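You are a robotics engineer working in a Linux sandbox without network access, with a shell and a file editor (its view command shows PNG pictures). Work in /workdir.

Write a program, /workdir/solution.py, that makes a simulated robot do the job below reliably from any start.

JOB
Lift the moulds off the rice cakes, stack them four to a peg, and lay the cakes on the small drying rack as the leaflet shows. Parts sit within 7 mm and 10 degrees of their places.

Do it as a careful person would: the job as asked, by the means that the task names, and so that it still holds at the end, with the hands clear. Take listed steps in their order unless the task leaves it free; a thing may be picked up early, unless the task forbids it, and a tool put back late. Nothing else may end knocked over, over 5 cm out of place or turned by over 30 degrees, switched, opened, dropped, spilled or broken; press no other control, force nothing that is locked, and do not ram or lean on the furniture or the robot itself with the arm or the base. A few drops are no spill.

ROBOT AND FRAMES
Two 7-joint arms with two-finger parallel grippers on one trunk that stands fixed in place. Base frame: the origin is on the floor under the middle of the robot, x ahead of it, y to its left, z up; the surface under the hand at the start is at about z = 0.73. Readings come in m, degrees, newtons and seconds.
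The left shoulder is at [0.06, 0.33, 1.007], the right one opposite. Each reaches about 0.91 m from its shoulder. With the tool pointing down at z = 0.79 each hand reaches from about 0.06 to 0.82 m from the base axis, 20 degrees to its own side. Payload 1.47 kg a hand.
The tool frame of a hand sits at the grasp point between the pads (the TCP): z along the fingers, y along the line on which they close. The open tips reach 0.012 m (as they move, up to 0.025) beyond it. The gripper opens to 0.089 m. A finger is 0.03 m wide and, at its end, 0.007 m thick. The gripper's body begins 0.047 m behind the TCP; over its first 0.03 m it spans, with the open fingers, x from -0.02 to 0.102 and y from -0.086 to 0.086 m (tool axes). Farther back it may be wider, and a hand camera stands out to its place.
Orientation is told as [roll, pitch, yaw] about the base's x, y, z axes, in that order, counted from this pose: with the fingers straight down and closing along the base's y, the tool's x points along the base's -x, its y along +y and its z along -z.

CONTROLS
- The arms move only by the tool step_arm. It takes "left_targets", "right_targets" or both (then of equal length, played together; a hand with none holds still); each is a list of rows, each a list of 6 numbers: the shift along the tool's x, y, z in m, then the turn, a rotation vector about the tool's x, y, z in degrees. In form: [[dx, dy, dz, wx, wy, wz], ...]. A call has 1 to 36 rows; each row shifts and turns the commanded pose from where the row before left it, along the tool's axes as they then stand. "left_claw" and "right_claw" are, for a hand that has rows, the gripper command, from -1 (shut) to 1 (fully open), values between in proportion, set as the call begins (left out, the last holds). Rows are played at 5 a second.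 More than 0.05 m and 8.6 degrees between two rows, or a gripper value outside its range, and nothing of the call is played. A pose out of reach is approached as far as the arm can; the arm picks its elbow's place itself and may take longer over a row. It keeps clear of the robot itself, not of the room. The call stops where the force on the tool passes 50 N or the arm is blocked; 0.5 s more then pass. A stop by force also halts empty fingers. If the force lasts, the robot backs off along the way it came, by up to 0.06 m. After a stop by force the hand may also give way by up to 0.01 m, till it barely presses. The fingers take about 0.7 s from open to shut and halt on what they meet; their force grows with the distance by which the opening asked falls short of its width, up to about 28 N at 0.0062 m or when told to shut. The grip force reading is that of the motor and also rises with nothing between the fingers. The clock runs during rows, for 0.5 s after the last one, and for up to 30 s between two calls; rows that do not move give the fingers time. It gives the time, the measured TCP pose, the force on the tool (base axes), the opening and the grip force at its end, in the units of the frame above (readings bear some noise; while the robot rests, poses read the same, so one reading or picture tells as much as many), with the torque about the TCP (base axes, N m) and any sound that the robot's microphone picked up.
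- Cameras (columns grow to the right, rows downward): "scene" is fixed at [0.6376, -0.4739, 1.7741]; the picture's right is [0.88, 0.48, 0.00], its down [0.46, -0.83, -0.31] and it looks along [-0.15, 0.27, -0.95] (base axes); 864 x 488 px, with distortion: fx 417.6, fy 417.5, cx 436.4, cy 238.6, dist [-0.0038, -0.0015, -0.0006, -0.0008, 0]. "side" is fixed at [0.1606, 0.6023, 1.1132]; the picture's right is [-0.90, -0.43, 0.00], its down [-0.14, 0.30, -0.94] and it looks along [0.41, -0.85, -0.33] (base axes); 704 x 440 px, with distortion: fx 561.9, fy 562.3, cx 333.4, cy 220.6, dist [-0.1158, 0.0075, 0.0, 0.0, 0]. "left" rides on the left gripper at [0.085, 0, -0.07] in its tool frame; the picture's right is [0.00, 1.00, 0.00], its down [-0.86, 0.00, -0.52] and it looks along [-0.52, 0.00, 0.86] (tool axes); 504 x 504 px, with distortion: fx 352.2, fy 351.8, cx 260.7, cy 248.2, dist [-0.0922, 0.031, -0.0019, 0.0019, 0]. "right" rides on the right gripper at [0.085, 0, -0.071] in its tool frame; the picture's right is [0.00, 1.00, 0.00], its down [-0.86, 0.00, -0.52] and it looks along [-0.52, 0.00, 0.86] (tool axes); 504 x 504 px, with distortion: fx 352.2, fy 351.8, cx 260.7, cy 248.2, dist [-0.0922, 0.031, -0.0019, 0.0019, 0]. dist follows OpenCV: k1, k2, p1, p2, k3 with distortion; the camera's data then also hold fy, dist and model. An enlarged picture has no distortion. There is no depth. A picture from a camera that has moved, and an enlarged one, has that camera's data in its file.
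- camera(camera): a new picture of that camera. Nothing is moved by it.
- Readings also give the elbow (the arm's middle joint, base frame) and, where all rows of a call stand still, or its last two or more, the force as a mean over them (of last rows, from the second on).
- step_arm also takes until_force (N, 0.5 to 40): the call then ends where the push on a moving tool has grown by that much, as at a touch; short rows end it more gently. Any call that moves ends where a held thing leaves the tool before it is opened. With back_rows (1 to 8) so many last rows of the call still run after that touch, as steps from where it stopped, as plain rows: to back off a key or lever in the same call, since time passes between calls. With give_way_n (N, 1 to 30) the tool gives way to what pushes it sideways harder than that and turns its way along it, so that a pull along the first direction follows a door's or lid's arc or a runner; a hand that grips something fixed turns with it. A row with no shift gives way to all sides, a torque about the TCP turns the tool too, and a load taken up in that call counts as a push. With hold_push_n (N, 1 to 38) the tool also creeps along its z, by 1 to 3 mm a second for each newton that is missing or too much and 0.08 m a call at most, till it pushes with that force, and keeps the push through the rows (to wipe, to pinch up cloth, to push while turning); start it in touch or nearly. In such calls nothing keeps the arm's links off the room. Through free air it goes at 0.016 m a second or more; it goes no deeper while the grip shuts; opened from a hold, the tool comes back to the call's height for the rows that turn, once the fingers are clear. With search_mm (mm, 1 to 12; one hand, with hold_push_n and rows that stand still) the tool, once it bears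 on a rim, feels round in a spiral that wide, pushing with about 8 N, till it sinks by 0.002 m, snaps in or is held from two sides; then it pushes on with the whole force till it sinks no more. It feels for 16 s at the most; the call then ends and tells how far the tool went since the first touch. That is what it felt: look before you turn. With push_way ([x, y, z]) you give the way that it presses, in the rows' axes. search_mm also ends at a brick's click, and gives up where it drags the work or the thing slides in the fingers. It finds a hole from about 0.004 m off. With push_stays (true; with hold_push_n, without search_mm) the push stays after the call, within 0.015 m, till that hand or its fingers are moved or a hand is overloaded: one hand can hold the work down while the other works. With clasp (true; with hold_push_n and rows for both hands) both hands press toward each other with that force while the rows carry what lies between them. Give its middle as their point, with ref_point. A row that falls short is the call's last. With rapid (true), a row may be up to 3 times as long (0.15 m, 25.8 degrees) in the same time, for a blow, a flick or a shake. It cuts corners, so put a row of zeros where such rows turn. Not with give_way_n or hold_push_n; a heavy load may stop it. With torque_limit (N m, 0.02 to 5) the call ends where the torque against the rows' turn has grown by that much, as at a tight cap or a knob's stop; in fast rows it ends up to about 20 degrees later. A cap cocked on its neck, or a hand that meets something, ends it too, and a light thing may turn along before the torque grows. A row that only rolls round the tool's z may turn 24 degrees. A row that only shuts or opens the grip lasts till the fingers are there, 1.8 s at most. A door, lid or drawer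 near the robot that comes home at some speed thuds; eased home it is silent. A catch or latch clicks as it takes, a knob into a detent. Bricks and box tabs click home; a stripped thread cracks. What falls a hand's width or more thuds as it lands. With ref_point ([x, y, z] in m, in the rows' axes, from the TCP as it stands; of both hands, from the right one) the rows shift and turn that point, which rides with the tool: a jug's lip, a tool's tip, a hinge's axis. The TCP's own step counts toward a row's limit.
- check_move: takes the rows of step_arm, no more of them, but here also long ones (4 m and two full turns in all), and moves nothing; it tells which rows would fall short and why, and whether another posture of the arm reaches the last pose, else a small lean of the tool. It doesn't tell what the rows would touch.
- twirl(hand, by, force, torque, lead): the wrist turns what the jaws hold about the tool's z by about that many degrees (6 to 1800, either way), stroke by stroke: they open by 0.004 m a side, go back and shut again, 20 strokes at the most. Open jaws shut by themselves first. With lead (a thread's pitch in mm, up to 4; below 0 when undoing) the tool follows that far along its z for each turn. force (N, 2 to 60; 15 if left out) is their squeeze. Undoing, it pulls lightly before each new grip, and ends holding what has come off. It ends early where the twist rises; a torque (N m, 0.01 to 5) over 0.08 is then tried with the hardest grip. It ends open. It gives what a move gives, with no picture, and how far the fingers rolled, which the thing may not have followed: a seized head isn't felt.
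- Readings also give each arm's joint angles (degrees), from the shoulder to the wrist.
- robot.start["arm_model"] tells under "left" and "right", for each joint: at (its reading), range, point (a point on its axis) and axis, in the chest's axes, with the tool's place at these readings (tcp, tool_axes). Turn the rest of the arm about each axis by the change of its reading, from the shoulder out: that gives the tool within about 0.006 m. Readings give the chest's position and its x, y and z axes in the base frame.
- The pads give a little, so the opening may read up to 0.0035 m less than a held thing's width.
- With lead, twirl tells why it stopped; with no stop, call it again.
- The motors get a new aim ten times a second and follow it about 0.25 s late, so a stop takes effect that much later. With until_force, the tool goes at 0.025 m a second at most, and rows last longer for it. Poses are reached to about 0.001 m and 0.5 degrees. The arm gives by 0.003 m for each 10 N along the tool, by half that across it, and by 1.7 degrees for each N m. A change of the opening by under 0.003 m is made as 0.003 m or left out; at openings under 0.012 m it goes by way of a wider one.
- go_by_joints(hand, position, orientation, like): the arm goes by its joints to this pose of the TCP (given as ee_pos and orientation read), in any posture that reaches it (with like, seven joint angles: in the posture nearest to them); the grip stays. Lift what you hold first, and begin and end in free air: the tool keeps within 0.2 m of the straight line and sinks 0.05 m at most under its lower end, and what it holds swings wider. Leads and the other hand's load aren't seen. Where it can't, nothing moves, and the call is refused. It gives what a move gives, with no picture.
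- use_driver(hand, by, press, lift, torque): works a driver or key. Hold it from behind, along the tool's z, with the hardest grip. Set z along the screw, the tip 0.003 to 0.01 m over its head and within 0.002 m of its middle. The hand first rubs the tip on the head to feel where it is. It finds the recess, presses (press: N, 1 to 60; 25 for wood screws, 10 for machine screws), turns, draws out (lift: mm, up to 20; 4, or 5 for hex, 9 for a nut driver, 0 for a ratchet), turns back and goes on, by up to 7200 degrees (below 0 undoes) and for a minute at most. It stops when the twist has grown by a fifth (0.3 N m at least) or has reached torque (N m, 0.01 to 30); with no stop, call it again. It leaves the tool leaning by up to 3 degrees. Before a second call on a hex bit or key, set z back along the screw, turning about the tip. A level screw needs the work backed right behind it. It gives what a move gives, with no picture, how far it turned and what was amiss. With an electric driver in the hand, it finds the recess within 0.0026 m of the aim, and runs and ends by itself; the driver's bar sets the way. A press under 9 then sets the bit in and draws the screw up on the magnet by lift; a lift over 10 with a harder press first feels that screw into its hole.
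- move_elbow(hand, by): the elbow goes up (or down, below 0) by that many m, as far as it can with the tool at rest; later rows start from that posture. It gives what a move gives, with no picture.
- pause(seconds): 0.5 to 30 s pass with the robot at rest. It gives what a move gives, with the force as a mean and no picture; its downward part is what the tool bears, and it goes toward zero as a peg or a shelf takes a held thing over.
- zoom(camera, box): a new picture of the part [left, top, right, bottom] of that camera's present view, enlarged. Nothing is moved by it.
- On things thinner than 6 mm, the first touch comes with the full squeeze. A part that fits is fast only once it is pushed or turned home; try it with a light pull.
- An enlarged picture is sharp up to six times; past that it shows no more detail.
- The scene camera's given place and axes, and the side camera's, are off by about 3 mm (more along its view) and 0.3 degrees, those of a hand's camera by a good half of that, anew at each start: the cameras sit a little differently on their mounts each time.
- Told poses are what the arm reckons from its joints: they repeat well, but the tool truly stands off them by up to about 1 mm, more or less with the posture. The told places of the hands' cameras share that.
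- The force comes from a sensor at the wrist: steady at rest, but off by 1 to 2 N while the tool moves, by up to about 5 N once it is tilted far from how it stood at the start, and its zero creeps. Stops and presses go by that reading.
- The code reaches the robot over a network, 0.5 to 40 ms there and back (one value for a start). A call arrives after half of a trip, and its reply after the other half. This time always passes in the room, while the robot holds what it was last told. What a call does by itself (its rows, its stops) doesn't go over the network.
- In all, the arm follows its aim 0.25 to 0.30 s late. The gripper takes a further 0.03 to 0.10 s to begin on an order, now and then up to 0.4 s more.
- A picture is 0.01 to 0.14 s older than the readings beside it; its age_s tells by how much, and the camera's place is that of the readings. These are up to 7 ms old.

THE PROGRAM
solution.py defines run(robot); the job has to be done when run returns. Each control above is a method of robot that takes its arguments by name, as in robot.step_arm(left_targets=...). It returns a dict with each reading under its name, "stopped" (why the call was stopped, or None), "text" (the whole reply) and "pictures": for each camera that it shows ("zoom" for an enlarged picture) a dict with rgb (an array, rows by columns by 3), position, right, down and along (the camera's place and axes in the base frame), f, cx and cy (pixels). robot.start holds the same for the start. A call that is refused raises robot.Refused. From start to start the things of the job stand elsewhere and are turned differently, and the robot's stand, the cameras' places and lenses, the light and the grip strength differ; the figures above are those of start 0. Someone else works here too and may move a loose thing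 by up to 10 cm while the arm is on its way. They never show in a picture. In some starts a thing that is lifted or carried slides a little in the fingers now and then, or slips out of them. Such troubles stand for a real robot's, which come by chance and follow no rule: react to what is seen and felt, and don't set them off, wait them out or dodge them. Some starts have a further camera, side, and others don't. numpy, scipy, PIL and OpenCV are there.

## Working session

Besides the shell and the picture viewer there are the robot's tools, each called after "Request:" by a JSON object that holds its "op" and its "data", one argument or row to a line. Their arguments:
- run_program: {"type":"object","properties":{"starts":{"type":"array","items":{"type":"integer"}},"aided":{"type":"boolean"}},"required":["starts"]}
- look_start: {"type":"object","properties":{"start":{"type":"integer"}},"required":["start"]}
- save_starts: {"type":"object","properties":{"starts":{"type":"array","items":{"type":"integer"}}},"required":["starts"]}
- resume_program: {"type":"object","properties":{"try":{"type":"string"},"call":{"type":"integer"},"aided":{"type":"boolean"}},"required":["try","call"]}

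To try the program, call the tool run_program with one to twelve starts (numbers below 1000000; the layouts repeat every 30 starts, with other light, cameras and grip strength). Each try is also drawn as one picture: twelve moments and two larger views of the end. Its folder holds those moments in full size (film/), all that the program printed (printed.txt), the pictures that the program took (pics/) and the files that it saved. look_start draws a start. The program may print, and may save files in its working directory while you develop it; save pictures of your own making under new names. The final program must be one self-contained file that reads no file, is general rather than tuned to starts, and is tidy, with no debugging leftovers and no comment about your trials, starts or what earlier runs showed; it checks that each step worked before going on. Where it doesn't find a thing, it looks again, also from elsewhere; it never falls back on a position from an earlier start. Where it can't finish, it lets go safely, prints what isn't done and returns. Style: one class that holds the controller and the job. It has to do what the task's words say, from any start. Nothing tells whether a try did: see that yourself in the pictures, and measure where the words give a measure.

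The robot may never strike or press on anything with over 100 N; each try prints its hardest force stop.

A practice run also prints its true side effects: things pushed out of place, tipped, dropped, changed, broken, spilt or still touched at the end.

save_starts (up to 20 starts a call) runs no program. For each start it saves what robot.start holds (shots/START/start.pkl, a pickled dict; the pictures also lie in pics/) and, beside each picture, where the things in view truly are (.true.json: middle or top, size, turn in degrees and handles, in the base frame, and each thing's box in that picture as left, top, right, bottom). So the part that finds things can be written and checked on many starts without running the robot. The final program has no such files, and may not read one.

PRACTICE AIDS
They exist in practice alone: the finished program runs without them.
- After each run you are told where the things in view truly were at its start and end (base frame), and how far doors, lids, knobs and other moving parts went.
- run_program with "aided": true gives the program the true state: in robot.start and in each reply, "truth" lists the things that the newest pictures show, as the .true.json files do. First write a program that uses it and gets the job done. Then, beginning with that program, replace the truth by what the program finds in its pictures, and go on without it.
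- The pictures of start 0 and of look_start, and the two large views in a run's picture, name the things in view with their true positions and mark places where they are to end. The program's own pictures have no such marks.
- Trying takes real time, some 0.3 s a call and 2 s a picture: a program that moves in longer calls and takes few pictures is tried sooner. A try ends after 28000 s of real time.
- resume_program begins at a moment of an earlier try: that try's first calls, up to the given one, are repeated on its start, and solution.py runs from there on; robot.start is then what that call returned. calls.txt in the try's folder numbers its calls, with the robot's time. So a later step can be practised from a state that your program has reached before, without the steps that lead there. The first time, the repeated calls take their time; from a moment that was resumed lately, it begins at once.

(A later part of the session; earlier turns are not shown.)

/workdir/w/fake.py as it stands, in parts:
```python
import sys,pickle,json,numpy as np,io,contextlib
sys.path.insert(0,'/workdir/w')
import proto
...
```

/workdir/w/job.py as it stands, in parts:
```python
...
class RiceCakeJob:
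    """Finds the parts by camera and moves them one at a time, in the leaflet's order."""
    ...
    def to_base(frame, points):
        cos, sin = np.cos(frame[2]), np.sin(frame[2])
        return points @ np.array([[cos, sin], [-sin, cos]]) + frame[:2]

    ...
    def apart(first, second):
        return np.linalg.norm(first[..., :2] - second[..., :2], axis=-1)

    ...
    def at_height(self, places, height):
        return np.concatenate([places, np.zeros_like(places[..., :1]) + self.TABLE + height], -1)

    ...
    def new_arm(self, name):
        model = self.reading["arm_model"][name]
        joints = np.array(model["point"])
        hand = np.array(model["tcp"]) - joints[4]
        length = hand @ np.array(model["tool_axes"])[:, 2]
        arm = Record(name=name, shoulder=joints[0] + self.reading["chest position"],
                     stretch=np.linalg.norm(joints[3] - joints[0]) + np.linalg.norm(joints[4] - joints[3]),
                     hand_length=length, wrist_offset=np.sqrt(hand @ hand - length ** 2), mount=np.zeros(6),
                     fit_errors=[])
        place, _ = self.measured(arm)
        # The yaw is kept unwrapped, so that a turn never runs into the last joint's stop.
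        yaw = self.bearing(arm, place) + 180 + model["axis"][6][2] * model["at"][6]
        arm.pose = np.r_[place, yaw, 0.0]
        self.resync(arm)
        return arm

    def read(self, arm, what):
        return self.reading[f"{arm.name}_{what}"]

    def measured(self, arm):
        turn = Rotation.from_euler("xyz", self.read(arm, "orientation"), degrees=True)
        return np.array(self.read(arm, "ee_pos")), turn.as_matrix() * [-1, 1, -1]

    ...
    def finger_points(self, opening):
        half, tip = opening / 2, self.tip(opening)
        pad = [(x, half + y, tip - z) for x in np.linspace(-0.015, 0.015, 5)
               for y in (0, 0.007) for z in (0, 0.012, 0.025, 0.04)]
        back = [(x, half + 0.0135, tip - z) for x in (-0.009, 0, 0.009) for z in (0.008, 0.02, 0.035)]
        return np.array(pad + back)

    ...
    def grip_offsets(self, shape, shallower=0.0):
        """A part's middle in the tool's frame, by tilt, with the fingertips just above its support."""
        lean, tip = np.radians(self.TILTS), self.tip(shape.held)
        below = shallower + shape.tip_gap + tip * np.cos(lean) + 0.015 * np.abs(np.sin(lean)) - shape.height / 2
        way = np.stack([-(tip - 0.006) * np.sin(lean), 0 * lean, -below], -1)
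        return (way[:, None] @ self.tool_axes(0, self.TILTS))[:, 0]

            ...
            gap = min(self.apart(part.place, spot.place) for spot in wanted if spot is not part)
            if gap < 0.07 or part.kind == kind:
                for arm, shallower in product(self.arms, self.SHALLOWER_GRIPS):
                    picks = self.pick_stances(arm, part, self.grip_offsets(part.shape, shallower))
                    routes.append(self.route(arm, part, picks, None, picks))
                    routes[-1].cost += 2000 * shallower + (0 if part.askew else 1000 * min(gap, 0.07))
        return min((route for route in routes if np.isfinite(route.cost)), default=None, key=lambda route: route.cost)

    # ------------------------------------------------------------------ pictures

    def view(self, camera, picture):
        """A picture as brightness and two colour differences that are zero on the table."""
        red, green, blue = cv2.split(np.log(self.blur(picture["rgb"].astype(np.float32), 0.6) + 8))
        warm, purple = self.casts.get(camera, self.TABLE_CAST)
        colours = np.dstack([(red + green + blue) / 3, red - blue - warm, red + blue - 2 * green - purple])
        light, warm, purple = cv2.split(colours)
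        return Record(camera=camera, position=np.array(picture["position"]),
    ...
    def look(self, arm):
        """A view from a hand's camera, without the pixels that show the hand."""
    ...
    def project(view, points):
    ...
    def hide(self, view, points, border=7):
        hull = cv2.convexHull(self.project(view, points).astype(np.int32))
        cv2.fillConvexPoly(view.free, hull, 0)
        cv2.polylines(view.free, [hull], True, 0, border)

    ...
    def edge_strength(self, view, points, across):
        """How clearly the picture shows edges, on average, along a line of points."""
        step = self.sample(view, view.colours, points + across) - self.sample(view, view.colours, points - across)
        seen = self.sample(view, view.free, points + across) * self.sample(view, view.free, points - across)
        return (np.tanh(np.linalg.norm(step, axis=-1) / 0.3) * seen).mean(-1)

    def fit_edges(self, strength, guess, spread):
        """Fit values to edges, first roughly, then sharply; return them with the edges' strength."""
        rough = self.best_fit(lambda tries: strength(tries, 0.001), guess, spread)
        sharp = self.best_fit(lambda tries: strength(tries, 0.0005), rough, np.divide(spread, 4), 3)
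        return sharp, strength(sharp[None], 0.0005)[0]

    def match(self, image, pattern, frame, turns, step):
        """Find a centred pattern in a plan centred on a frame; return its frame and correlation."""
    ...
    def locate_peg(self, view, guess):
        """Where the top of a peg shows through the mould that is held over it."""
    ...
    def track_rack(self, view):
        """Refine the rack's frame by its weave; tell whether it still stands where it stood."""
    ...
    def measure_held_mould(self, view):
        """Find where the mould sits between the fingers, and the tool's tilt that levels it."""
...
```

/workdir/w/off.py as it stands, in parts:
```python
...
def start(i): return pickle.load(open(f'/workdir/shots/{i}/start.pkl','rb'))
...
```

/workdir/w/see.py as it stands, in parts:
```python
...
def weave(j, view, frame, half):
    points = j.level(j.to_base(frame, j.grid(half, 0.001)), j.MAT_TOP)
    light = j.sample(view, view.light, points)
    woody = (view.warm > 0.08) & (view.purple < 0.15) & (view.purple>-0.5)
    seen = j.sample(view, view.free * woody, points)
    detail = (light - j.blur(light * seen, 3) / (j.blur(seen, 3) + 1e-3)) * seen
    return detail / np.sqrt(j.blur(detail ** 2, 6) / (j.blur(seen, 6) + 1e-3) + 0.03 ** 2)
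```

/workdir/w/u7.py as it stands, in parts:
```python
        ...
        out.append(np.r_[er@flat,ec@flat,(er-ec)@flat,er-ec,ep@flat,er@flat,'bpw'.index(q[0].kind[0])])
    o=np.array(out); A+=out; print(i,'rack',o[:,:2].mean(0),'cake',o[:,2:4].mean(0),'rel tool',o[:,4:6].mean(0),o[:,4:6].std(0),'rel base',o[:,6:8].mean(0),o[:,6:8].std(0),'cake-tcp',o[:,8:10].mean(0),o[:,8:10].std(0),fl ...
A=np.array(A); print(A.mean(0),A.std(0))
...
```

View /tmp/a.png

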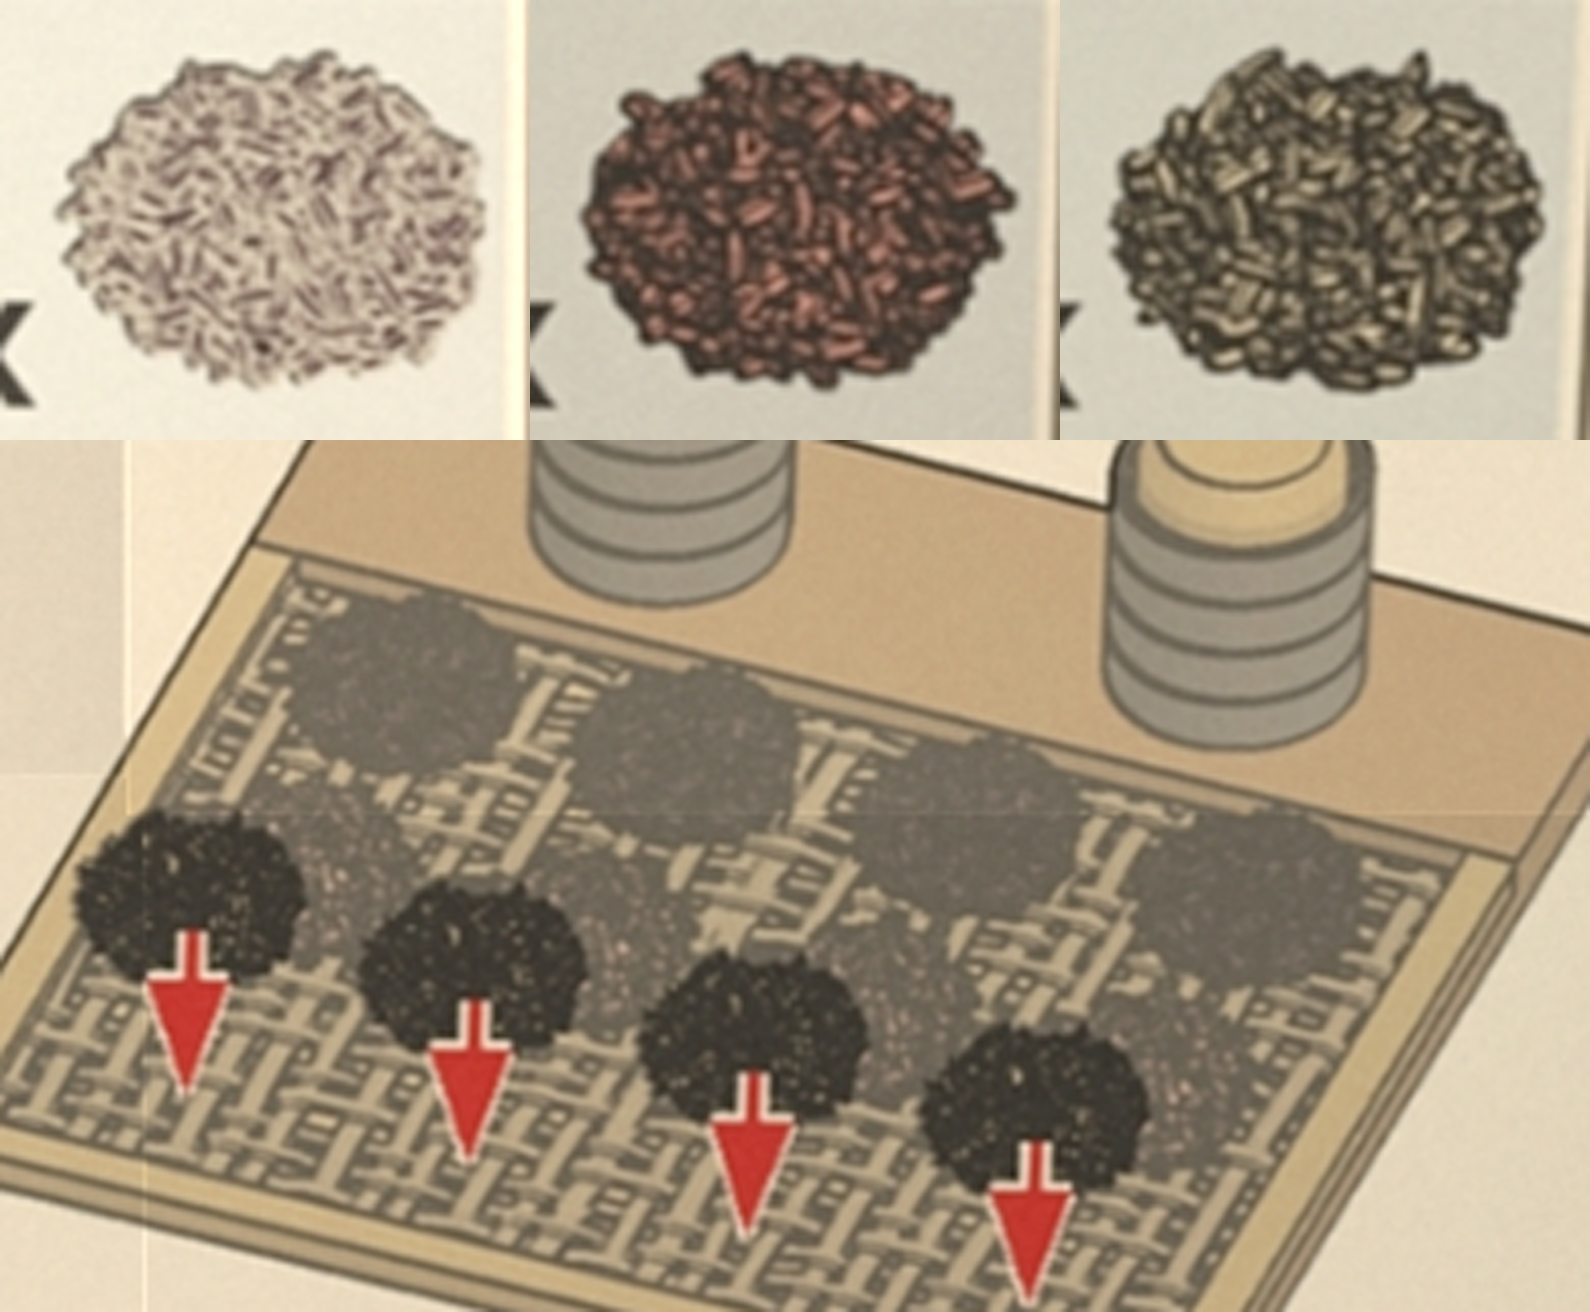

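```bash
cd /workdir; cat w/fake.py | head -40; cat > w/u42.py <<'E'
import sys,json,pickle,glob,cv2,numpy as np
sys.path.insert(0,'/workdir/w')
from job import *
np.set_printoptions(precision=4,suppress=True,linewidth=200)
class R: start=pickle.load(open(sorted(glob.glob('/workdir/shots/*/start.pkl'))[0],'rb'))
j=RiceCakeJob(R())
s=R.start; p0=s['pictures']['right']; t0,T0=j.measured(j.arms[1]); A0=np.array([p0[k] for k in('right','down','along')])
rel=A0@T0; cam=(np.array(p0['position'])-t0)@T0
def load(f):
    p=json.load(open(f[:-4]+'.json')); p['rgb']=cv2.imread(f)[...,::-1]
    v=j.view('right',p); v.tool=v.axes.T@rel; v.tcp=v.position-v.tool@cam
    half=0.0585/2
    for side in (-1,1): j.hide(v,v.tcp+j.finger_points(2*half)*[1,side,1]@v.tool.T)
    return v,p['rgb'][...,::-1].copy()
T=[]
for n in ('086','088','093'):
    v,im=load(f'/workdir/runs/026_start129/pics/{n}_right.png')
    arm=Record(fit_errors=[np.zeros(5)]*5)
    j.held=Record(arm=arm,kind='mould',shape=j.MOULD,offset=j.grip_offsets(j.MOULD)[0],tilt=0.,roll=0.,fresh=False)
    j.measure_held_mould(v); m=v.tcp+v.tool@j.held.offset
    print(n,'tcp',v.tcp,'offset',j.held.offset,'tilt',round(j.held.tilt,1),'roll',round(j.held.roll,1),'middle',m)
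    im=cv2.resize(im,None,fx=4,fy=4,interpolation=cv2.INTER_CUBIC)
    if n!='086':
        for d in ((0,0),(.002,0),(-.002,0),(0,.002),(0,-.002),(.003,-.004),(-.003,.004)):
            g=m[:2]+d; q=j.locate_peg(v,g)
            rims=j.at_height(q[None,None]+j.PEG_TOP_RADIUS*j.CIRCLE,j.PEG_TOP)
            print('   guess',d,'peg',q,'rel tool',np.r_[q-m[:2],0]@v.tool*1000,'fit',j.edge_strength(v,rims,0.0005*np.pad(j.CIRCLE,((0,0),(0,1)))), q is g)
            if d==(0,0):
                for x in j.project(v,rims[0]): cv2.circle(im,tuple(((x+.5)*4).astype(int)),2,(0,0,255),-1)
                for x in j.project(v,j.at_height(m[:2]+j.PEG_TOP_RADIUS*j.CIRCLE,j.PEG_TOP)): cv2.circle(im,tuple(((x+.5)*4).astype(int)),2,(0,255,0),-1)
        T.append(im[600:1650,650:1450])
cv2.imwrite('/tmp/a.png',np.hstack(T))
E
python w/u42.py
```

```text
import sys,pickle,json,numpy as np,io,contextlib
sys.path.insert(0,'/workdir/w')
import proto
from scipy.spatial.transform import Rotation as Rot
class P(proto.Proto):
    def pic(s,*a): s.truth=[]; return False
    def move(s,arm,*g,**k):
        if g: arm.pose=g[-1]
        return True
for i in map(int,sys.argv[1:]):
    st=pickle.load(open(f'shots/{i}/start.pkl','rb')); st['truth']=[t for c in st['pictures'] for t in json.load(open(f'shots/{i}/pics/000_{c}.true.json'))['things']]
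    f=io.StringIO()
    with contextlib.redirect_stdout(f): P(proto.Record(start=st)).run(20)
    print(i); 
    for l in f.getvalue().split('\n'):
        if l.startswith('PLAN'): print(' '.join(l.replace('PLAN namespace(kind=','').replace('place=array','').split()))
086 tcp [0.5485 0.0841 0.8604] offset [-0.0032  0.0003  0.0184] tilt 1.9 roll 0.8 middle [0.5505 0.0815 0.842 ]
088 tcp [ 0.6022 -0.1895  0.8607] offset [-0.0022  0.0006  0.0174] tilt 1.2 roll -0.6 middle [ 0.6038 -0.1911  0.8432]
   guess (0, 0) peg [ 0.6067 -0.1971] rel tool [-6.6382 -0.4071 -0.0082] fit [0.3014] False
   guess (0.002, 0) peg [ 0.6067 -0.1971] rel tool [-6.6455 -0.4281 -0.0082] fit [0.301] False
   guess (-0.002, 0) peg [ 0.6033 -0.1923] rel tool [-0.7595 -0.9948 -0.    ] fit [0.3265] False
   guess (0, 0.002) peg [ 0.6033 -0.1923] rel tool [-0.7538 -0.9938 -0.    ] fit [0.3261] False
   guess (0, -0.002) peg [ 0.6067 -0.1971] rel tool [-6.6385 -0.4    -0.0082] fit [0.3006] False
   guess (0.003, -0.004) peg [ 0.6067 -0.1971] rel tool [-6.6414 -0.4199 -0.0082] fit [0.301] False
   guess (-0.003, 0.004) peg [ 0.6033 -0.1923] rel tool [-0.7612 -0.9953 -0.    ] fit [0.3266] False
093 tcp [ 0.604  -0.1919  0.8599] offset [-0.0046 -0.      0.0198] tilt -27.5 roll 1.9 middle [ 0.6064 -0.1958  0.8401]
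   guess (0, 0) peg [ 0.6042 -0.1929] rel tool [ 3.6352 -0.4846 -0.0023] fit [0.2752] False
   guess (0.002, 0) peg [ 0.6041 -0.1929] rel tool [ 3.6413 -0.4844 -0.0023] fit [0.2753] False
   guess (-0.002, 0) peg [ 0.6041 -0.1929] rel tool [ 3.6385 -0.4873 -0.0023] fit [0.2756] False
   guess (0, 0.002) peg [ 0.6042 -0.1929] rel tool [ 3.6197 -0.4916 -0.0024] fit [0.2755] False
   guess (0, -0.002) peg [ 0.6041 -0.1929] rel tool [ 3.6279 -0.4974 -0.0024] fit [0.2756] False
   guess (0.003, -0.004) peg [ 0.6094 -0.1998] rel tool [-4.9588  0.6395  0.003 ] fit [0.0106] True
   guess (-0.003, 0.004) peg [ 0.6042 -0.1929] rel tool [ 3.6213 -0.4938 -0.0024] fit [0.2755] False
```

View /tmp/a.png

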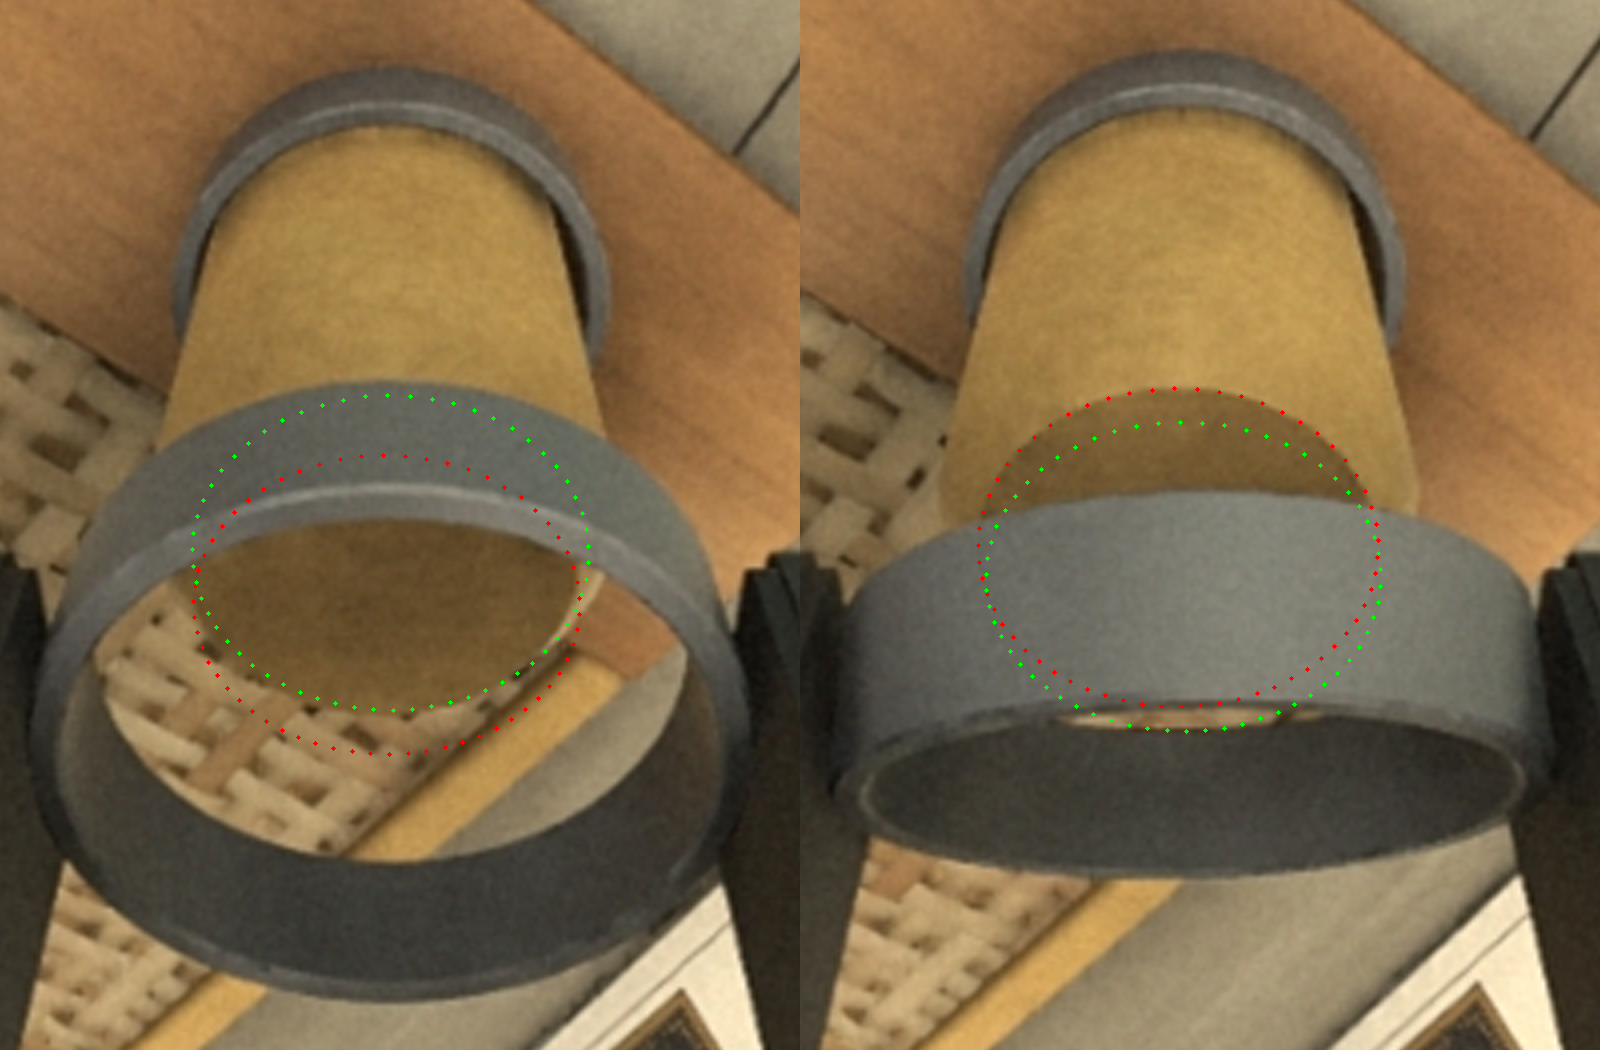

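```bash
cd /workdir; for r in $(ls runs | cut -d_ -f1 | sort -u); do echo -n "$r: $(ls -d runs/${r}_start* | wc -l) tries, $(cat runs/${r}_start*/log.txt 2>/dev/null | grep -c 'peg top') fits; "; done; echo; grep -h 'peg top' runs/02[0-5]_start*/log.txt | sed 's/.*\[//; s/\]//' | awk '{d=sqrt($1*$1+$2*$2); h[int(d*2)]++; if($3=="NOT")n++} END{for(k=0;k<17;k++) print k/2, h[k]+0; print "notfound",n+0}'; ls runs/024_start117 | head -30; sed -n 1,60p runs/024_start117/log.txt | cut -c1-200
```

```text
003: 1 tries, 0 fits; 004: 1 tries, 0 fits; 005: 1 tries, 0 fits; 006: 1 tries, 0 fits; 007: 1 tries, 0 fits; 008: 3 tries, 0 fits; 009: 3 tries, 0 fits; 010: 6 tries, 0 fits; 011: 1 tries, 0 fits; 012: 2 tries, 0 fits; 013: 8 tries, 0 fits; 014: 8 tries, 60 fits; 015: 6 tries, 44 fits; 016: 4 tries, 0 fits; 017: 6 tries, 43 fits; 018: 8 tries, 57 fits; 019: 8 tries, 66 fits; 020: 10 tries, 0 fits; 021: 10 tries, 82 fits; 022: 1 tries, 0 fits; 023: 1 tries, 0 fits; 024: 10 tries, 80 fits; 025: 6 tries, 43 fits; 026: 12 tries, 0 fits; 
0 41
0.5 74
1 58
1.5 24
2 4
2.5 3
3 0
3.5 0
4 0
4.5 0
5 0
5.5 1
6 0
6.5 0
7 0
7.5 0
8 0
notfound 1ls: cannot access 'runs/024_start117': No such file or directory
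sed: can't read runs/024_start117/log.txt: No such file or directory
```

```bash
cd /workdir; ls -d runs/02[1-5]_*; grep -n 'peg top' runs/0*_start*/log.txt | sed 's/\[/ /; s/\]/ /' | awk '{d=sqrt($4*$4+$5*$5); if(d>2.6||$6=="NOT") print}'; d=$(ls -d runs/024_* | head -1); ls $d | head -30; sed -n 40,75p $d/log.txt | cut -c1-180
```

```text
runs/021_start105
runs/021_start109
runs/021_start110
runs/021_start111
runs/021_start112
runs/021_start113
runs/021_start114
runs/021_start115
runs/021_start116
runs/021_start117
runs/022_start111
runs/023_start111
runs/024_start114
runs/024_start118
runs/024_start119
runs/024_start120
runs/024_start121
runs/024_start122
runs/024_start123
runs/024_start124
runs/024_start125
runs/024_start126
runs/025_start1
runs/025_start22
runs/025_start25
runs/025_start28
runs/025_start6
runs/025_start9
runs/014_start21/log.txt:232:    peg top  0. 0.  NOT FOUND
runs/014_start22/log.txt:494:    peg top  1.7 3.   
runs/014_start22/log.txt:643:    peg top  2.5 2.9  
runs/014_start22/log.txt:938:    peg top  1.3 4.1  
runs/014_start24/log.txt:56:    peg top  -1.7  2.4  
runs/014_start24/log.txt:206:    peg top  -2.6  1.8  
runs/014_start24/log.txt:235:    peg top  -2.1  2.   
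runs/015_start25/log.txt:146:    peg top  -5.1 -1.4  
runs/015_start25/log.txt:153:    peg top  -5.1  4.3  
runs/018_start15/log.txt:247:    peg top  0. 0.  NOT FOUND
runs/019_start1/log.txt:318:    peg top  -0.2 -5.8  
runs/019_start1/log.txt:324:    peg top  0.8 2.6  
runs/021_start111/log.txt:88:    peg top  0. 0.  NOT FOUND
runs/021_start113/log.txt:89:    peg top  -2.   1.8  
runs/021_start113/log.txt:177:    peg top  -2.1  1.6  
runs/021_start113/log.txt:264:    peg top  -2.2  1.6  
runs/025_start22/log.txt:194:    peg top  -2.8 -5.2  
001_look_over.jpg
001_look_over.pkl
002_look_over.jpg
002_look_over.pkl
003_look_over.jpg
003_look_over.pkl
004_look_over.jpg
004_look_over.pkl
005_look_over.jpg
005_look_over.pkl
006_look_over.jpg
006_look_over.pkl
007_look_over.jpg
007_look_over.pkl
008_approach.jpg
008_approach.pkl
009_approach.jpg
009_approach.pkl
010_check_load.jpg
010_check_load.pkl
011_check_load.jpg
011_check_load.pkl
012_look_over.jpg
012_look_over.pkl
013_approach.jpg
013_approach.pkl
014_approach.jpg
014_approach.pkl
015_check_load.jpg
015_check_load.pkl
TRANSFER mould [ 0.549 -0.526] off [-0.4  0.  18.7] right cost 3.3 pose [  0.547  -0.528   0.759 225.593   8.   ] slot [-0.07  0.11] t=40.2
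  raise_elbow -> None 
    mv r t=47.2 [  0.547  -0.528   0.86  225.593   8.   ] ok err[-0.5  0.2 -1.1] F[-0.2, 0.2, -0.3] w0.0708 g0.2 J[-54  19  31 116  -3  45 -68] {'opening': 0.071}  
  look 8 approach right
    mv r t=52.1 [  0.548  -0.528   0.786 225.593   8.   ] ok err[-0.6  0.4 -1.1] F[0.1, 0.5, 0.0] w0.0708 g0.1 J[-50  27  27 118  -8  35 -66] {'guard': 3.0, 'step': 0.012}  
  look 9 approach right
    mv r t=55.3 [  0.549  -0.528   0.76  225.593   8.   ] ok err[-0.3  1.  -1.4] F[0.1, 0.6, -0.3] w0.0708 g0.1 J[-49  31  25 118  -9  32 -65] {'guard': 3.0, 'step': 0.004}  
  approach -> True 
    mv r t=56.9 [  0.549  -0.528   0.76  225.593   8.   ] ok err[-0.3  0.9 -1.3] F[-0.2, 0.1, -0.3] w0.0588 g16.1 J[-49  31  25 118  -9  32 -65] {'opening': 0.054}  
    jaws w0.0588 g16.7 F[0.0, 0.5, -0.3]
    mv r t=59.6 [  0.549  -0.528   0.786 225.593   8.   ] ok err[-0.2  0.1 -1.4] F[-0.2, 0.6, -0.5] w0.0588 g16.0 J[-50  27  27 118  -8  35 -66] {'step': 0.008}  
    mv r t=61.2 [  0.549  -0.528   0.86  225.593   8.   ] ok err[-0.3  0.7 -1. ] F[-0.1, 0.3, -0.5] w0.0588 g16.4 J[-53  19  30 116  -2  45 -68] {}  
  look 10 check_load right
    in hand [-0.4  0.  18.7  8.   0. ] -> [-1.   0.5 18.1  8.   0. ]
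  pick -> True 
    mv r t=66.8 [  0.586  -0.132   0.86  215.656   8.   ] ok err[ 0.7  0.7 -0.8] F[-0.2, 0.3, -0.7] w0.0588 g16.5 J[-12  24  35 112 -16  42  -5] {'opening': None}  
  look 11 check_load right
    in hand [-1.   0.5 18.1  8.   0. ] -> [-0.9  0.2 18.   8.4 -0.3]
    weave fit 0.73 shift [0. 0.] 0.0
    peg top [ 0.  -0.3] 
    mv r t=75.2 [  0.585  -0.133   0.777 215.656   8.356] ok err[0.3 0.9 0.6] F[-0.7, -0.2, 0.2] w0.0588 g16.7 J[ -8  32  28 114 -24  31   1] {'guard': 6.0, 'step': 0.004}  
    mv r t=76.6 [  0.585  -0.133   0.777 215.656   8.356] ok err[0.3 0.9 0.6] F[-0.3, -0.1, -0.1] w0.066 g0.0 J[ -8  32  28 114 -24  31   1] {'opening': 0.066}  
    jaws w0.066 g0.1 F[-0.4, 0.3, -0.2]
    mv r t=79.2 [  0.585  -0.133   0.86  215.656   8.356] ok err[0.3 0.7 0.3] F[-0.3, 0.5, -0.6] w0.066 g0.1 J[-12  23  34 113 -16  41  -5] {}  
  deliver -> True
    mv r t=81.1 [  0.61   -0.081   0.865 245.656   0.   ] ok err[0.4 0.8 0. ] F[-0.1, 0.0, -0.6] w0.0888 g0.0 J[ -5  37  38  90 -25  61 -26] {'opening': 0.089}  
  look 12 look_over right
    weave fit 0.71 shift [0. 0.] 0.0
  stack_in -> 1.0550775257594822 
  count_moulds -> None [1, 0]
TRANSFER mould [0.575 0.176] off [-0.4  0.  18.7] right cost 3.2 pose [  0.574   0.174   0.759 231.958   8.   ] slot [0.07 0.11] t=81.1
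  raise_elbow -> None 
    mv r t=86.1 [  0.574   0.174   0.86  231.958   8.   ] ok err[-0.7  0.4 -0.3] F[-0.2, 0.0, -0.9] w0.0708 g0.2 J[41 52  5 59 -4 61 -6] {'opening': 0.071}  
  look 13 approach right
    mv r t=90.8 [  0.576   0.174   0.785 231.958   8.   ] ok err[-0.8  0.5 -0.2] F[-0.1, 0.3, -0.5] w0.0708 g0.0 J[41 58  5 61 -4 53 -6] {'guard': 3.0, 'step': 0.012}  
  look 14 approach right
```

```bash
cd /workdir; nproc; cat > w/u43.py <<'E'
"""collect the views of a mould held over its peg"""
import sys,re,pickle,glob,cv2,numpy as np
sys.path.insert(0,'/workdir/w')
out=[]
for d in sorted(glob.glob('/workdir/runs/0[12]*_start*')):
    try: L=open(d+'/log.txt').read().split('\n')
    except OSError: continue
    n=None
    for l in L:
        if m:=re.match(r'  look (\d+) (\w+)',l): n=f'{d}/{int(m[1]):03d}_{m[2]}'
        if 'peg top' in l:
            try: p=pickle.load(open(n+'.pkl','rb'))
            except Exception as e: continue
            if 'state' in p: out.append((n,l.strip()))
print(len(out), sorted({o[0].split('/')[-2][:3] for o in out}))
pickle.dump(out,open('/workdir/w/pegs.pkl','wb'))
for r in sorted({o[0].split('/')[-2][:3] for o in out}):
    n=next(o[0] for o in out if '/'+r+'_' in o[0]); p=pickle.load(open(n+'.pkl','rb')); print(r,list(p['state']),list(vars(p['state']['held'])),list(vars(p['state']['held'].arm)))
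E
python w/u43.py
```

```text
2
475 ['014', '015', '017', '018', '019', '021', '024', '025']
014 ['trays', 'borders', 'parts', 'casts', 'stacks', 'rack', 'held', 'arms'] ['arm', 'kind', 'shape', 'tilt', 'fresh', 'offset'] ['name', 'shoulder', 'stretch', 'hand_length', 'wrist_offset', 'mount', 'fit_errors', 'pose', 'axes']
015 ['trays', 'borders', 'parts', 'casts', 'stacks', 'rack', 'held', 'arms'] ['arm', 'kind', 'shape', 'tilt', 'fresh', 'offset'] ['name', 'shoulder', 'stretch', 'hand_length', 'wrist_offset', 'mount', 'fit_errors', 'pose', 'axes']
017 ['trays', 'borders', 'parts', 'casts', 'stacks', 'rack', 'held', 'arms'] ['arm', 'kind', 'shape', 'offset', 'tilt', 'fresh'] ['name', 'shoulder', 'stretch', 'hand_length', 'wrist_offset', 'mount', 'fit_errors', 'pose', 'axes']
018 ['trays', 'borders', 'parts', 'casts', 'stacks', 'rack', 'held', 'arms'] ['arm', 'kind', 'shape', 'offset', 'tilt', 'fresh'] ['name', 'shoulder', 'stretch', 'hand_length', 'wrist_offset', 'mount', 'fit_errors', 'pose', 'axes']
019 ['trays', 'borders', 'parts', 'casts', 'stacks', 'rack', 'held', 'arms'] ['arm', 'kind', 'shape', 'offset', 'tilt', 'fresh'] ['name', 'shoulder', 'stretch', 'hand_length', 'wrist_offset', 'mount', 'fit_errors', 'pose', 'axes']
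021 ['trays', 'borders', 'parts', 'casts', 'stacks', 'rack', 'held', 'arms'] ['arm', 'kind', 'shape', 'tilt', 'fresh', 'offset'] ['name', 'shoulder', 'stretch', 'hand_length', 'wrist_offset', 'mount', 'fit_errors', 'pose', 'axes']
024 ['trays', 'borders', 'parts', 'casts', 'stacks', 'rack', 'held', 'arms'] ['arm', 'kind', 'shape', 'offset', 'tilt', 'fresh'] ['name', 'shoulder', 'stretch', 'hand_length', 'wrist_offset', 'mount', 'fit_errors', 'pose', 'axes']
025 ['trays', 'borders', 'parts', 'casts', 'stacks', 'rack', 'held', 'arms'] ['arm', 'kind', 'shape', 'offset', 'tilt', 'fresh'] ['name', 'shoulder', 'stretch', 'hand_length', 'wrist_offset', 'mount', 'fit_errors', 'pose', 'axes']
```

```bash
cd /workdir; cat > w/u44.py <<'E'
"""rebuild the views over the pegs, with the guess the program had"""
import sys,re,pickle,glob,cv2,numpy as np
sys.path.insert(0,'/workdir/w')
from job import *
from multiprocessing import Pool
cv2.setNumThreads(1)
START=pickle.load(open(sorted(glob.glob('/workdir/shots/*/start.pkl'))[0],'rb'))
def build(n):
    p=pickle.load(open(n+'.pkl','rb')); rgb=cv2.imread(n+'.jpg')[...,::-1]
    class R:
        start=START
        def camera(s,camera): return dict(p['cur'],pictures={camera:dict(p,rgb=rgb)})
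    j=RiceCakeJob(R()); vars(j).update(p['state']); h=j.held
    h.roll=getattr(h,'roll',0.); h.arm.fit_errors=[np.r_[e,np.zeros(5-len(e))] for e in h.arm.fit_errors]
    j.weave=np.load(n.rsplit('/',1)[0]+'/weave.npy')
    v=j.look(h.arm); j.measure_held_mould(v); ok=j.track_rack(v)
    pegs=j.to_base(j.rack,j.PEGS); g=pegs[j.apart(pegs,v.tcp).argmin()]
    return dict(n=n,free=np.packbits(v.free>0.5),guess=g,ok=ok,position=v.position,axes=v.axes,tool=v.tool,tcp=v.tcp,casts=j.casts,hand=h.arm.name,
                pic={k:p[k] for k in('position','right','down','along','f','fy','cx','cy','dist')},tilt=h.tilt)
if __name__=='__main__':
    N=[n for n,_ in pickle.load(open('/workdir/w/pegs.pkl','rb'))]
    with Pool(2) as P: out=P.map(build,N,4)
    pickle.dump(out,open('/workdir/w/pegviews.pkl','wb')); print(len(out),sum(o['ok'] for o in out))
E
time OMP_NUM_THREADS=1 OPENBLAS_NUM_THREADS=1 python w/u44.py
```

```text
Still running in the background as job /tmp/bash_jobs.1000/9a4ffa82eac7 (pid 11630).
```

```bash
cd /workdir; cat > w/u45.py <<'E'
"""compare peg-top fits from scattered guesses"""
import sys,pickle,glob,cv2,numpy as np
sys.path.insert(0,'/workdir/w')
from job import *
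from multiprocessing import Pool
cv2.setNumThreads(1)
class R: start=pickle.load(open(sorted(glob.glob('/workdir/shots/*/start.pkl'))[0],'rb'))
j=RiceCakeJob(R()); OUT=np.pad(j.CIRCLE,((0,0),(0,1)))
def view(o):
    j.casts=o['casts']; v=j.view(o['hand'],dict(o['pic'],rgb=cv2.imread(o['n']+'.jpg')[...,::-1]))
    v.position,v.axes=o['position'],o['axes']; v.free=np.unpackbits(o['free']).reshape(504,504).astype(np.float32); return v
def ring(v,places,r,gap): return j.edge_strength(v,j.at_height(places[:,None]+r*j.CIRCLE,j.PEG_TOP),gap*OUT)
def A(v,p,gap): return ring(v,p,j.PEG_TOP_RADIUS,gap)
def B(v,p,gap): return ring(v,p,j.PEG_TOP_RADIUS,gap)-ring(v,p,j.PEG_TOP_RADIUS-0.0025,gap)
def C(v,p,gap): return ring(v,p,j.PEG_TOP_RADIUS,gap)-ring(v,p,j.PEG_TOP_RADIUS-0.004,0.0025)
def D(v,p,gap): return ring(v,p,j.PEG_TOP_RADIUS,gap)-0.5*ring(v,p,j.PEG_TOP_RADIUS-0.004,0.0025)
V=dict(A=A,B=B,C=C,D=D)
G=np.array([(0,0),(2,0),(-2,0),(0,2),(-3,-2)])*1e-3
def one(o):
    v=view(o); T=o['tool'][:2,:2]; r={}
    for k,f in V.items():
        r[k]=[]
        for d in G:
            p,fit=j.fit_edges(lambda t,gap:f(v,t,gap),o['guess']+T@d,(0.003,0.003)); r[k].append(np.r_[(p-o['guess'])@T*1000,fit])
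    return {k:np.array(x) for k,x in r.items()}
if __name__=='__main__':
    O=pickle.load(open('/workdir/w/pegviews.pkl','rb'))
    with Pool(2) as P: res=P.map(one,O,4)
    pickle.dump(res,open('/workdir/w/pegres.pkl','wb'))
E
sleep 120; cat /tmp/bash_jobs.1000/9a4ffa82eac7/std*; ls -la w/pegviews.pkl; top -bn1 | head -12
```

```text
real	11m4.474s
user	21m6.936s
sys	0m8.230s
475 475
-rw-r--r-- 1 agent agent 15594449 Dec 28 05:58 w/pegviews.pkl
top - 05:59:47 up 12:22,  0 users,  load average: 0.61, 1.49, 1.57
Tasks: 80 total, 1 running, 78 sleep, 0 d-sleep, 0 stopped, 1 zombie
%Cpu(s):  2.3 us,  2.3 sy,  0.0 ni, 90.7 id,  0.0 wa,  0.0 hi,  0.0 si,  4.7 st 
MiB Mem :   3984.7 total,   3299.3 free,    387.0 used,    587.3 buff/cache     
MiB Swap:      0.0 total,      0.0 free,      0.0 used.   3597.8 avail Mem 

  PID USER      PR  NI    VIRT    RES    SHR S  %CPU  %MEM     TIME+ COMMAND
    1 root      10 -10   66212  14088   9928 S   0.0   0.3   3:43.58 process_a+
    2 root      20   0       0      0      0 S   0.0   0.0   0:00.01 kthreadd
    3 root      20   0       0      0      0 S   0.0   0.0   0:00.00 pool_work+
    4 root       0 -20       0      0      0 I   0.0   0.0   0:00.00 kworker/R+
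    5 root       0 -20       0      0      0 I   0.0   0.0   0:00.00 kworker/R+
```

```bash
cd /workdir; time OMP_NUM_THREADS=1 OPENBLAS_NUM_THREADS=1 python w/u45.py; cat > w/u46.py <<'E'
import pickle,numpy as np
np.set_printoptions(precision=2,suppress=True,linewidth=200)
O=pickle.load(open('/workdir/w/pegviews.pkl','rb')); res=pickle.load(open('/workdir/w/pegres.pkl','rb'))
ref=np.array([np.median(np.vstack([x[:,:2] for x in r.values()]),0) for r in res])
print('ref size',np.percentile(np.linalg.norm(ref,axis=1),[50,90,99,100]),'mean',ref.mean(0))
for k in res[0]:
    X=np.array([r[k] for r in res]); e=np.linalg.norm(X[...,:2]-ref[:,None],axis=-1); bad=e>1.5
    print(k,'bad by guess',bad.sum(0),'median err',np.median(e).round(2),'p95',np.percentile(e,95).round(2),'good fit pct',np.percentile(X[...,2][~bad],[0,1,5,50]),'bad fit pct',np.percentile(X[...,2][bad],[0,50,90,100]) if bad.any() else '')
for i in np.argsort(-np.linalg.norm(ref,axis=1))[:10]: print(i,O[i]['n'][14:],ref[i],{k:x[0] for k,x in res[i].items()})
E
python w/u46.py
```

```text
ref size [0.89 1.86 3.56 6.93] mean [-0.11 -0.21]
A bad by guess [ 5 10 23 13 43] median err 0.04 p95 0.45 good fit pct [0.17 0.25 0.29 0.39] bad fit pct [0.13 0.31 0.43 0.46]
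B bad by guess [0 3 1 1 4] median err 0.06 p95 0.28 good fit pct [0.07 0.2  0.24 0.33] bad fit pct [0.08 0.1  0.19 0.25]
C bad by guess [ 3 23  2  6  3] median err 0.05 p95 0.23 good fit pct [0.02 0.1  0.16 0.26] bad fit pct [-0.04  0.07  0.11  0.26]
D bad by guess [ 1 12  1  2  2] median err 0.02 p95 0.09 good fit pct [0.08 0.18 0.24 0.32] bad fit pct [0.05 0.14 0.36 0.41]
71 015_start25/027_check_load [5.61 4.07] {'A': array([-1.76,  0.12,  0.16]), 'B': array([5.6 , 4.07, 0.07]), 'C': array([6.44, 4.85, 0.07]), 'D': array([6.4 , 4.77, 0.08])}
326 021_start114/047_check_load [6.8  0.71] {'A': array([9.44, 2.34, 0.46]), 'B': array([7.07, 0.08, 0.32]), 'C': array([6.57, 0.73, 0.23]), 'D': array([6.78, 0.88, 0.31])}
72 015_start25/028_check_load [3.29 3.58] {'A': array([3.01, 2.93, 0.17]), 'B': array([3.75, 3.64, 0.1 ]), 'C': array([4.35, 5.39, 0.06]), 'D': array([3.28, 3.51, 0.1 ])}
42 014_start22/104_check_load [-1.44 -3.83] {'A': array([-1.45, -3.81,  0.47]), 'B': array([-1.52, -3.8 ,  0.37]), 'C': array([-1.36, -3.98,  0.16]), 'D': array([-1.42, -3.85,  0.31])}
43 014_start22/146_check_load [-0.38 -3.95] {'A': array([-0.33, -3.97,  0.4 ]), 'B': array([-0.42, -3.95,  0.35]), 'C': array([-0.41, -3.94,  0.17]), 'D': array([-0.37, -3.96,  0.29])}
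52 014_start24/011_check_load [-0.65 -3.35] {'A': array([-0.77, -3.37,  0.42]), 'B': array([-0.6 , -3.51,  0.3 ]), 'C': array([-0.61, -3.31,  0.17]), 'D': array([-0.66, -3.34,  0.29])}
40 014_start22/081_check_load [3.21 0.86] {'A': array([3.17, 0.86, 0.37]), 'B': array([3.22, 0.88, 0.29]), 'C': array([3.23, 0.85, 0.22]), 'D': array([3.2 , 0.84, 0.29])}
58 014_start24/041_check_load [ 1.37 -2.98] {'A': array([ 1.35, -3.01,  0.31]), 'B': array([ 1.32, -2.97,  0.23]), 'C': array([ 1.41, -2.94,  0.2 ]), 'D': array([ 1.39, -2.97,  0.25])}
41 014_start22/099_check_load [2.97 0.98] {'A': array([3.03, 1.  , 0.37]), 'B': array([3.24, 1.01, 0.33]), 'C': array([2.83, 0.92, 0.29]), 'D': array([2.94, 0.96, 0.33])}
57 014_start24/036_check_load [-0.45 -2.97] {'A': array([-0.51, -2.97,  0.38]), 'B': array([-0.51, -2.96,  0.28]), 'C': array([-0.27, -3.1 ,  0.12]), 'D': array([-0.36, -2.98,  0.25])}
real	2m52.844s
user	5m17.908s
sys	0m2.068s
```

```bash
cd /workdir; cat > w/u47.py <<'E'
import sys; sys.path.insert(0,'/workdir/w')
from u45 import *
np.set_printoptions(precision=2,suppress=True,linewidth=200)
O=pickle.load(open('/workdir/w/pegviews.pkl','rb')); res=pickle.load(open('/workdir/w/pegres.pkl','rb'))
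ref=np.array([np.median(np.vstack([x[:,:2] for x in r.values()]),0) for r in res])
X=np.array([r['B'] for r in res]); e=np.linalg.norm(X[...,:2]-ref[:,None],axis=-1)
I=sorted(set(np.nonzero((e>1.5).any(1))[0])|{71,72,326}|set(np.argsort(X[:,0,2])[:7])); T=[]
for i in I:
    o=O[i]; v=view(o); im=cv2.resize(cv2.imread(o['n']+'.jpg'),None,fx=2,fy=2,interpolation=cv2.INTER_CUBIC); print(i,o['n'][14:],ref[i],X[i].tolist().__len__(),X[i].round(2).tolist())
    for d,c in ((np.zeros(2),(0,255,0)),(X[i,0,:2],(0,0,255))):
        for x in j.project(v,j.at_height(o['guess']+o['tool'][:2,:2]@d/1000+j.PEG_TOP_RADIUS*j.CIRCLE[::2],j.PEG_TOP)): cv2.circle(im,tuple(((x+.5)*2).astype(int)),1,c,-1)
    im=im[420:820,320:720].copy(); cv2.putText(im,str(i),(4,20),0,.7,(0,255,255),2); T.append(im)
T+=[T[0]*0]*(-len(T)%4); cv2.imwrite('/tmp/a.png',np.vstack([np.hstack(T[k:k+4]) for k in range(0,len(T),4)]))
E
python w/u47.py
```

```text
54 014_start24/021_check_load [-2.81  0.58] 5 [[-2.81, 0.62, 0.21], [11.24, 0.55, 0.08], [-2.81, 0.62, 0.21], [-2.81, 0.61, 0.2], [-2.81, 0.63, 0.2]]
71 015_start25/027_check_load [5.61 4.07] 5 [[5.6, 4.07, 0.07], [5.62, 4.05, 0.07], [5.6, 4.07, 0.07], [5.56, 4.41, 0.07], [8.13, -5.17, 0.1]]
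72 015_start25/028_check_load [3.29 3.58] 5 [[3.75, 3.64, 0.1], [3.13, 6.69, 0.09], [3.37, 9.01, 0.11], [3.31, 8.78, 0.11], [3.17, 6.62, 0.09]]
76 015_start25/061_check_load [-0.19 -1.11] 5 [[-0.2, -1.17, 0.2], [-0.19, -1.17, 0.2], [-0.19, -1.16, 0.2], [-0.18, -1.13, 0.2], [-0.19, -1.17, 0.2]]
106 017_start25/033_check_load [ 0.97 -0.21] 5 [[0.96, -0.14, 0.31], [0.96, -0.11, 0.31], [0.97, -0.11, 0.31], [0.96, -0.13, 0.31], [-1.92, -6.66, 0.1]]
208 019_start1/051_check_load [-1.19 -0.79] 5 [[-1.22, -0.8, 0.15], [-1.21, -0.78, 0.15], [-1.2, -0.79, 0.15], [-1.2, -0.79, 0.15], [-1.19, -0.81, 0.15]]
209 019_start1/052_check_load [-0.28  0.17] 5 [[-0.29, 0.18, 0.37], [5.85, -0.71, 0.25], [-0.28, 0.17, 0.37], [-0.28, 0.18, 0.37], [-0.28, 0.17, 0.37]]
326 021_start114/047_check_load [6.8  0.71] 5 [[7.07, 0.08, 0.32], [7.05, 0.02, 0.32], [7.07, 0.03, 0.32], [7.06, 0.02, 0.32], [0.13, -0.13, 0.17]]
358 024_start114/041_check_load [-0.24 -0.  ] 5 [[-0.04, -0.29, 0.19], [-0.06, -0.28, 0.19], [-0.05, -0.27, 0.19], [-0.05, -0.27, 0.19], [-0.04, -0.27, 0.19]]
456 025_start28/046_check_load [-1.65  0.59] 5 [[-1.63, 0.63, 0.16], [-1.65, 0.65, 0.16], [-1.64, 0.63, 0.16], [-1.64, 0.63, 0.16], [-1.64, 0.65, 0.16]]
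```

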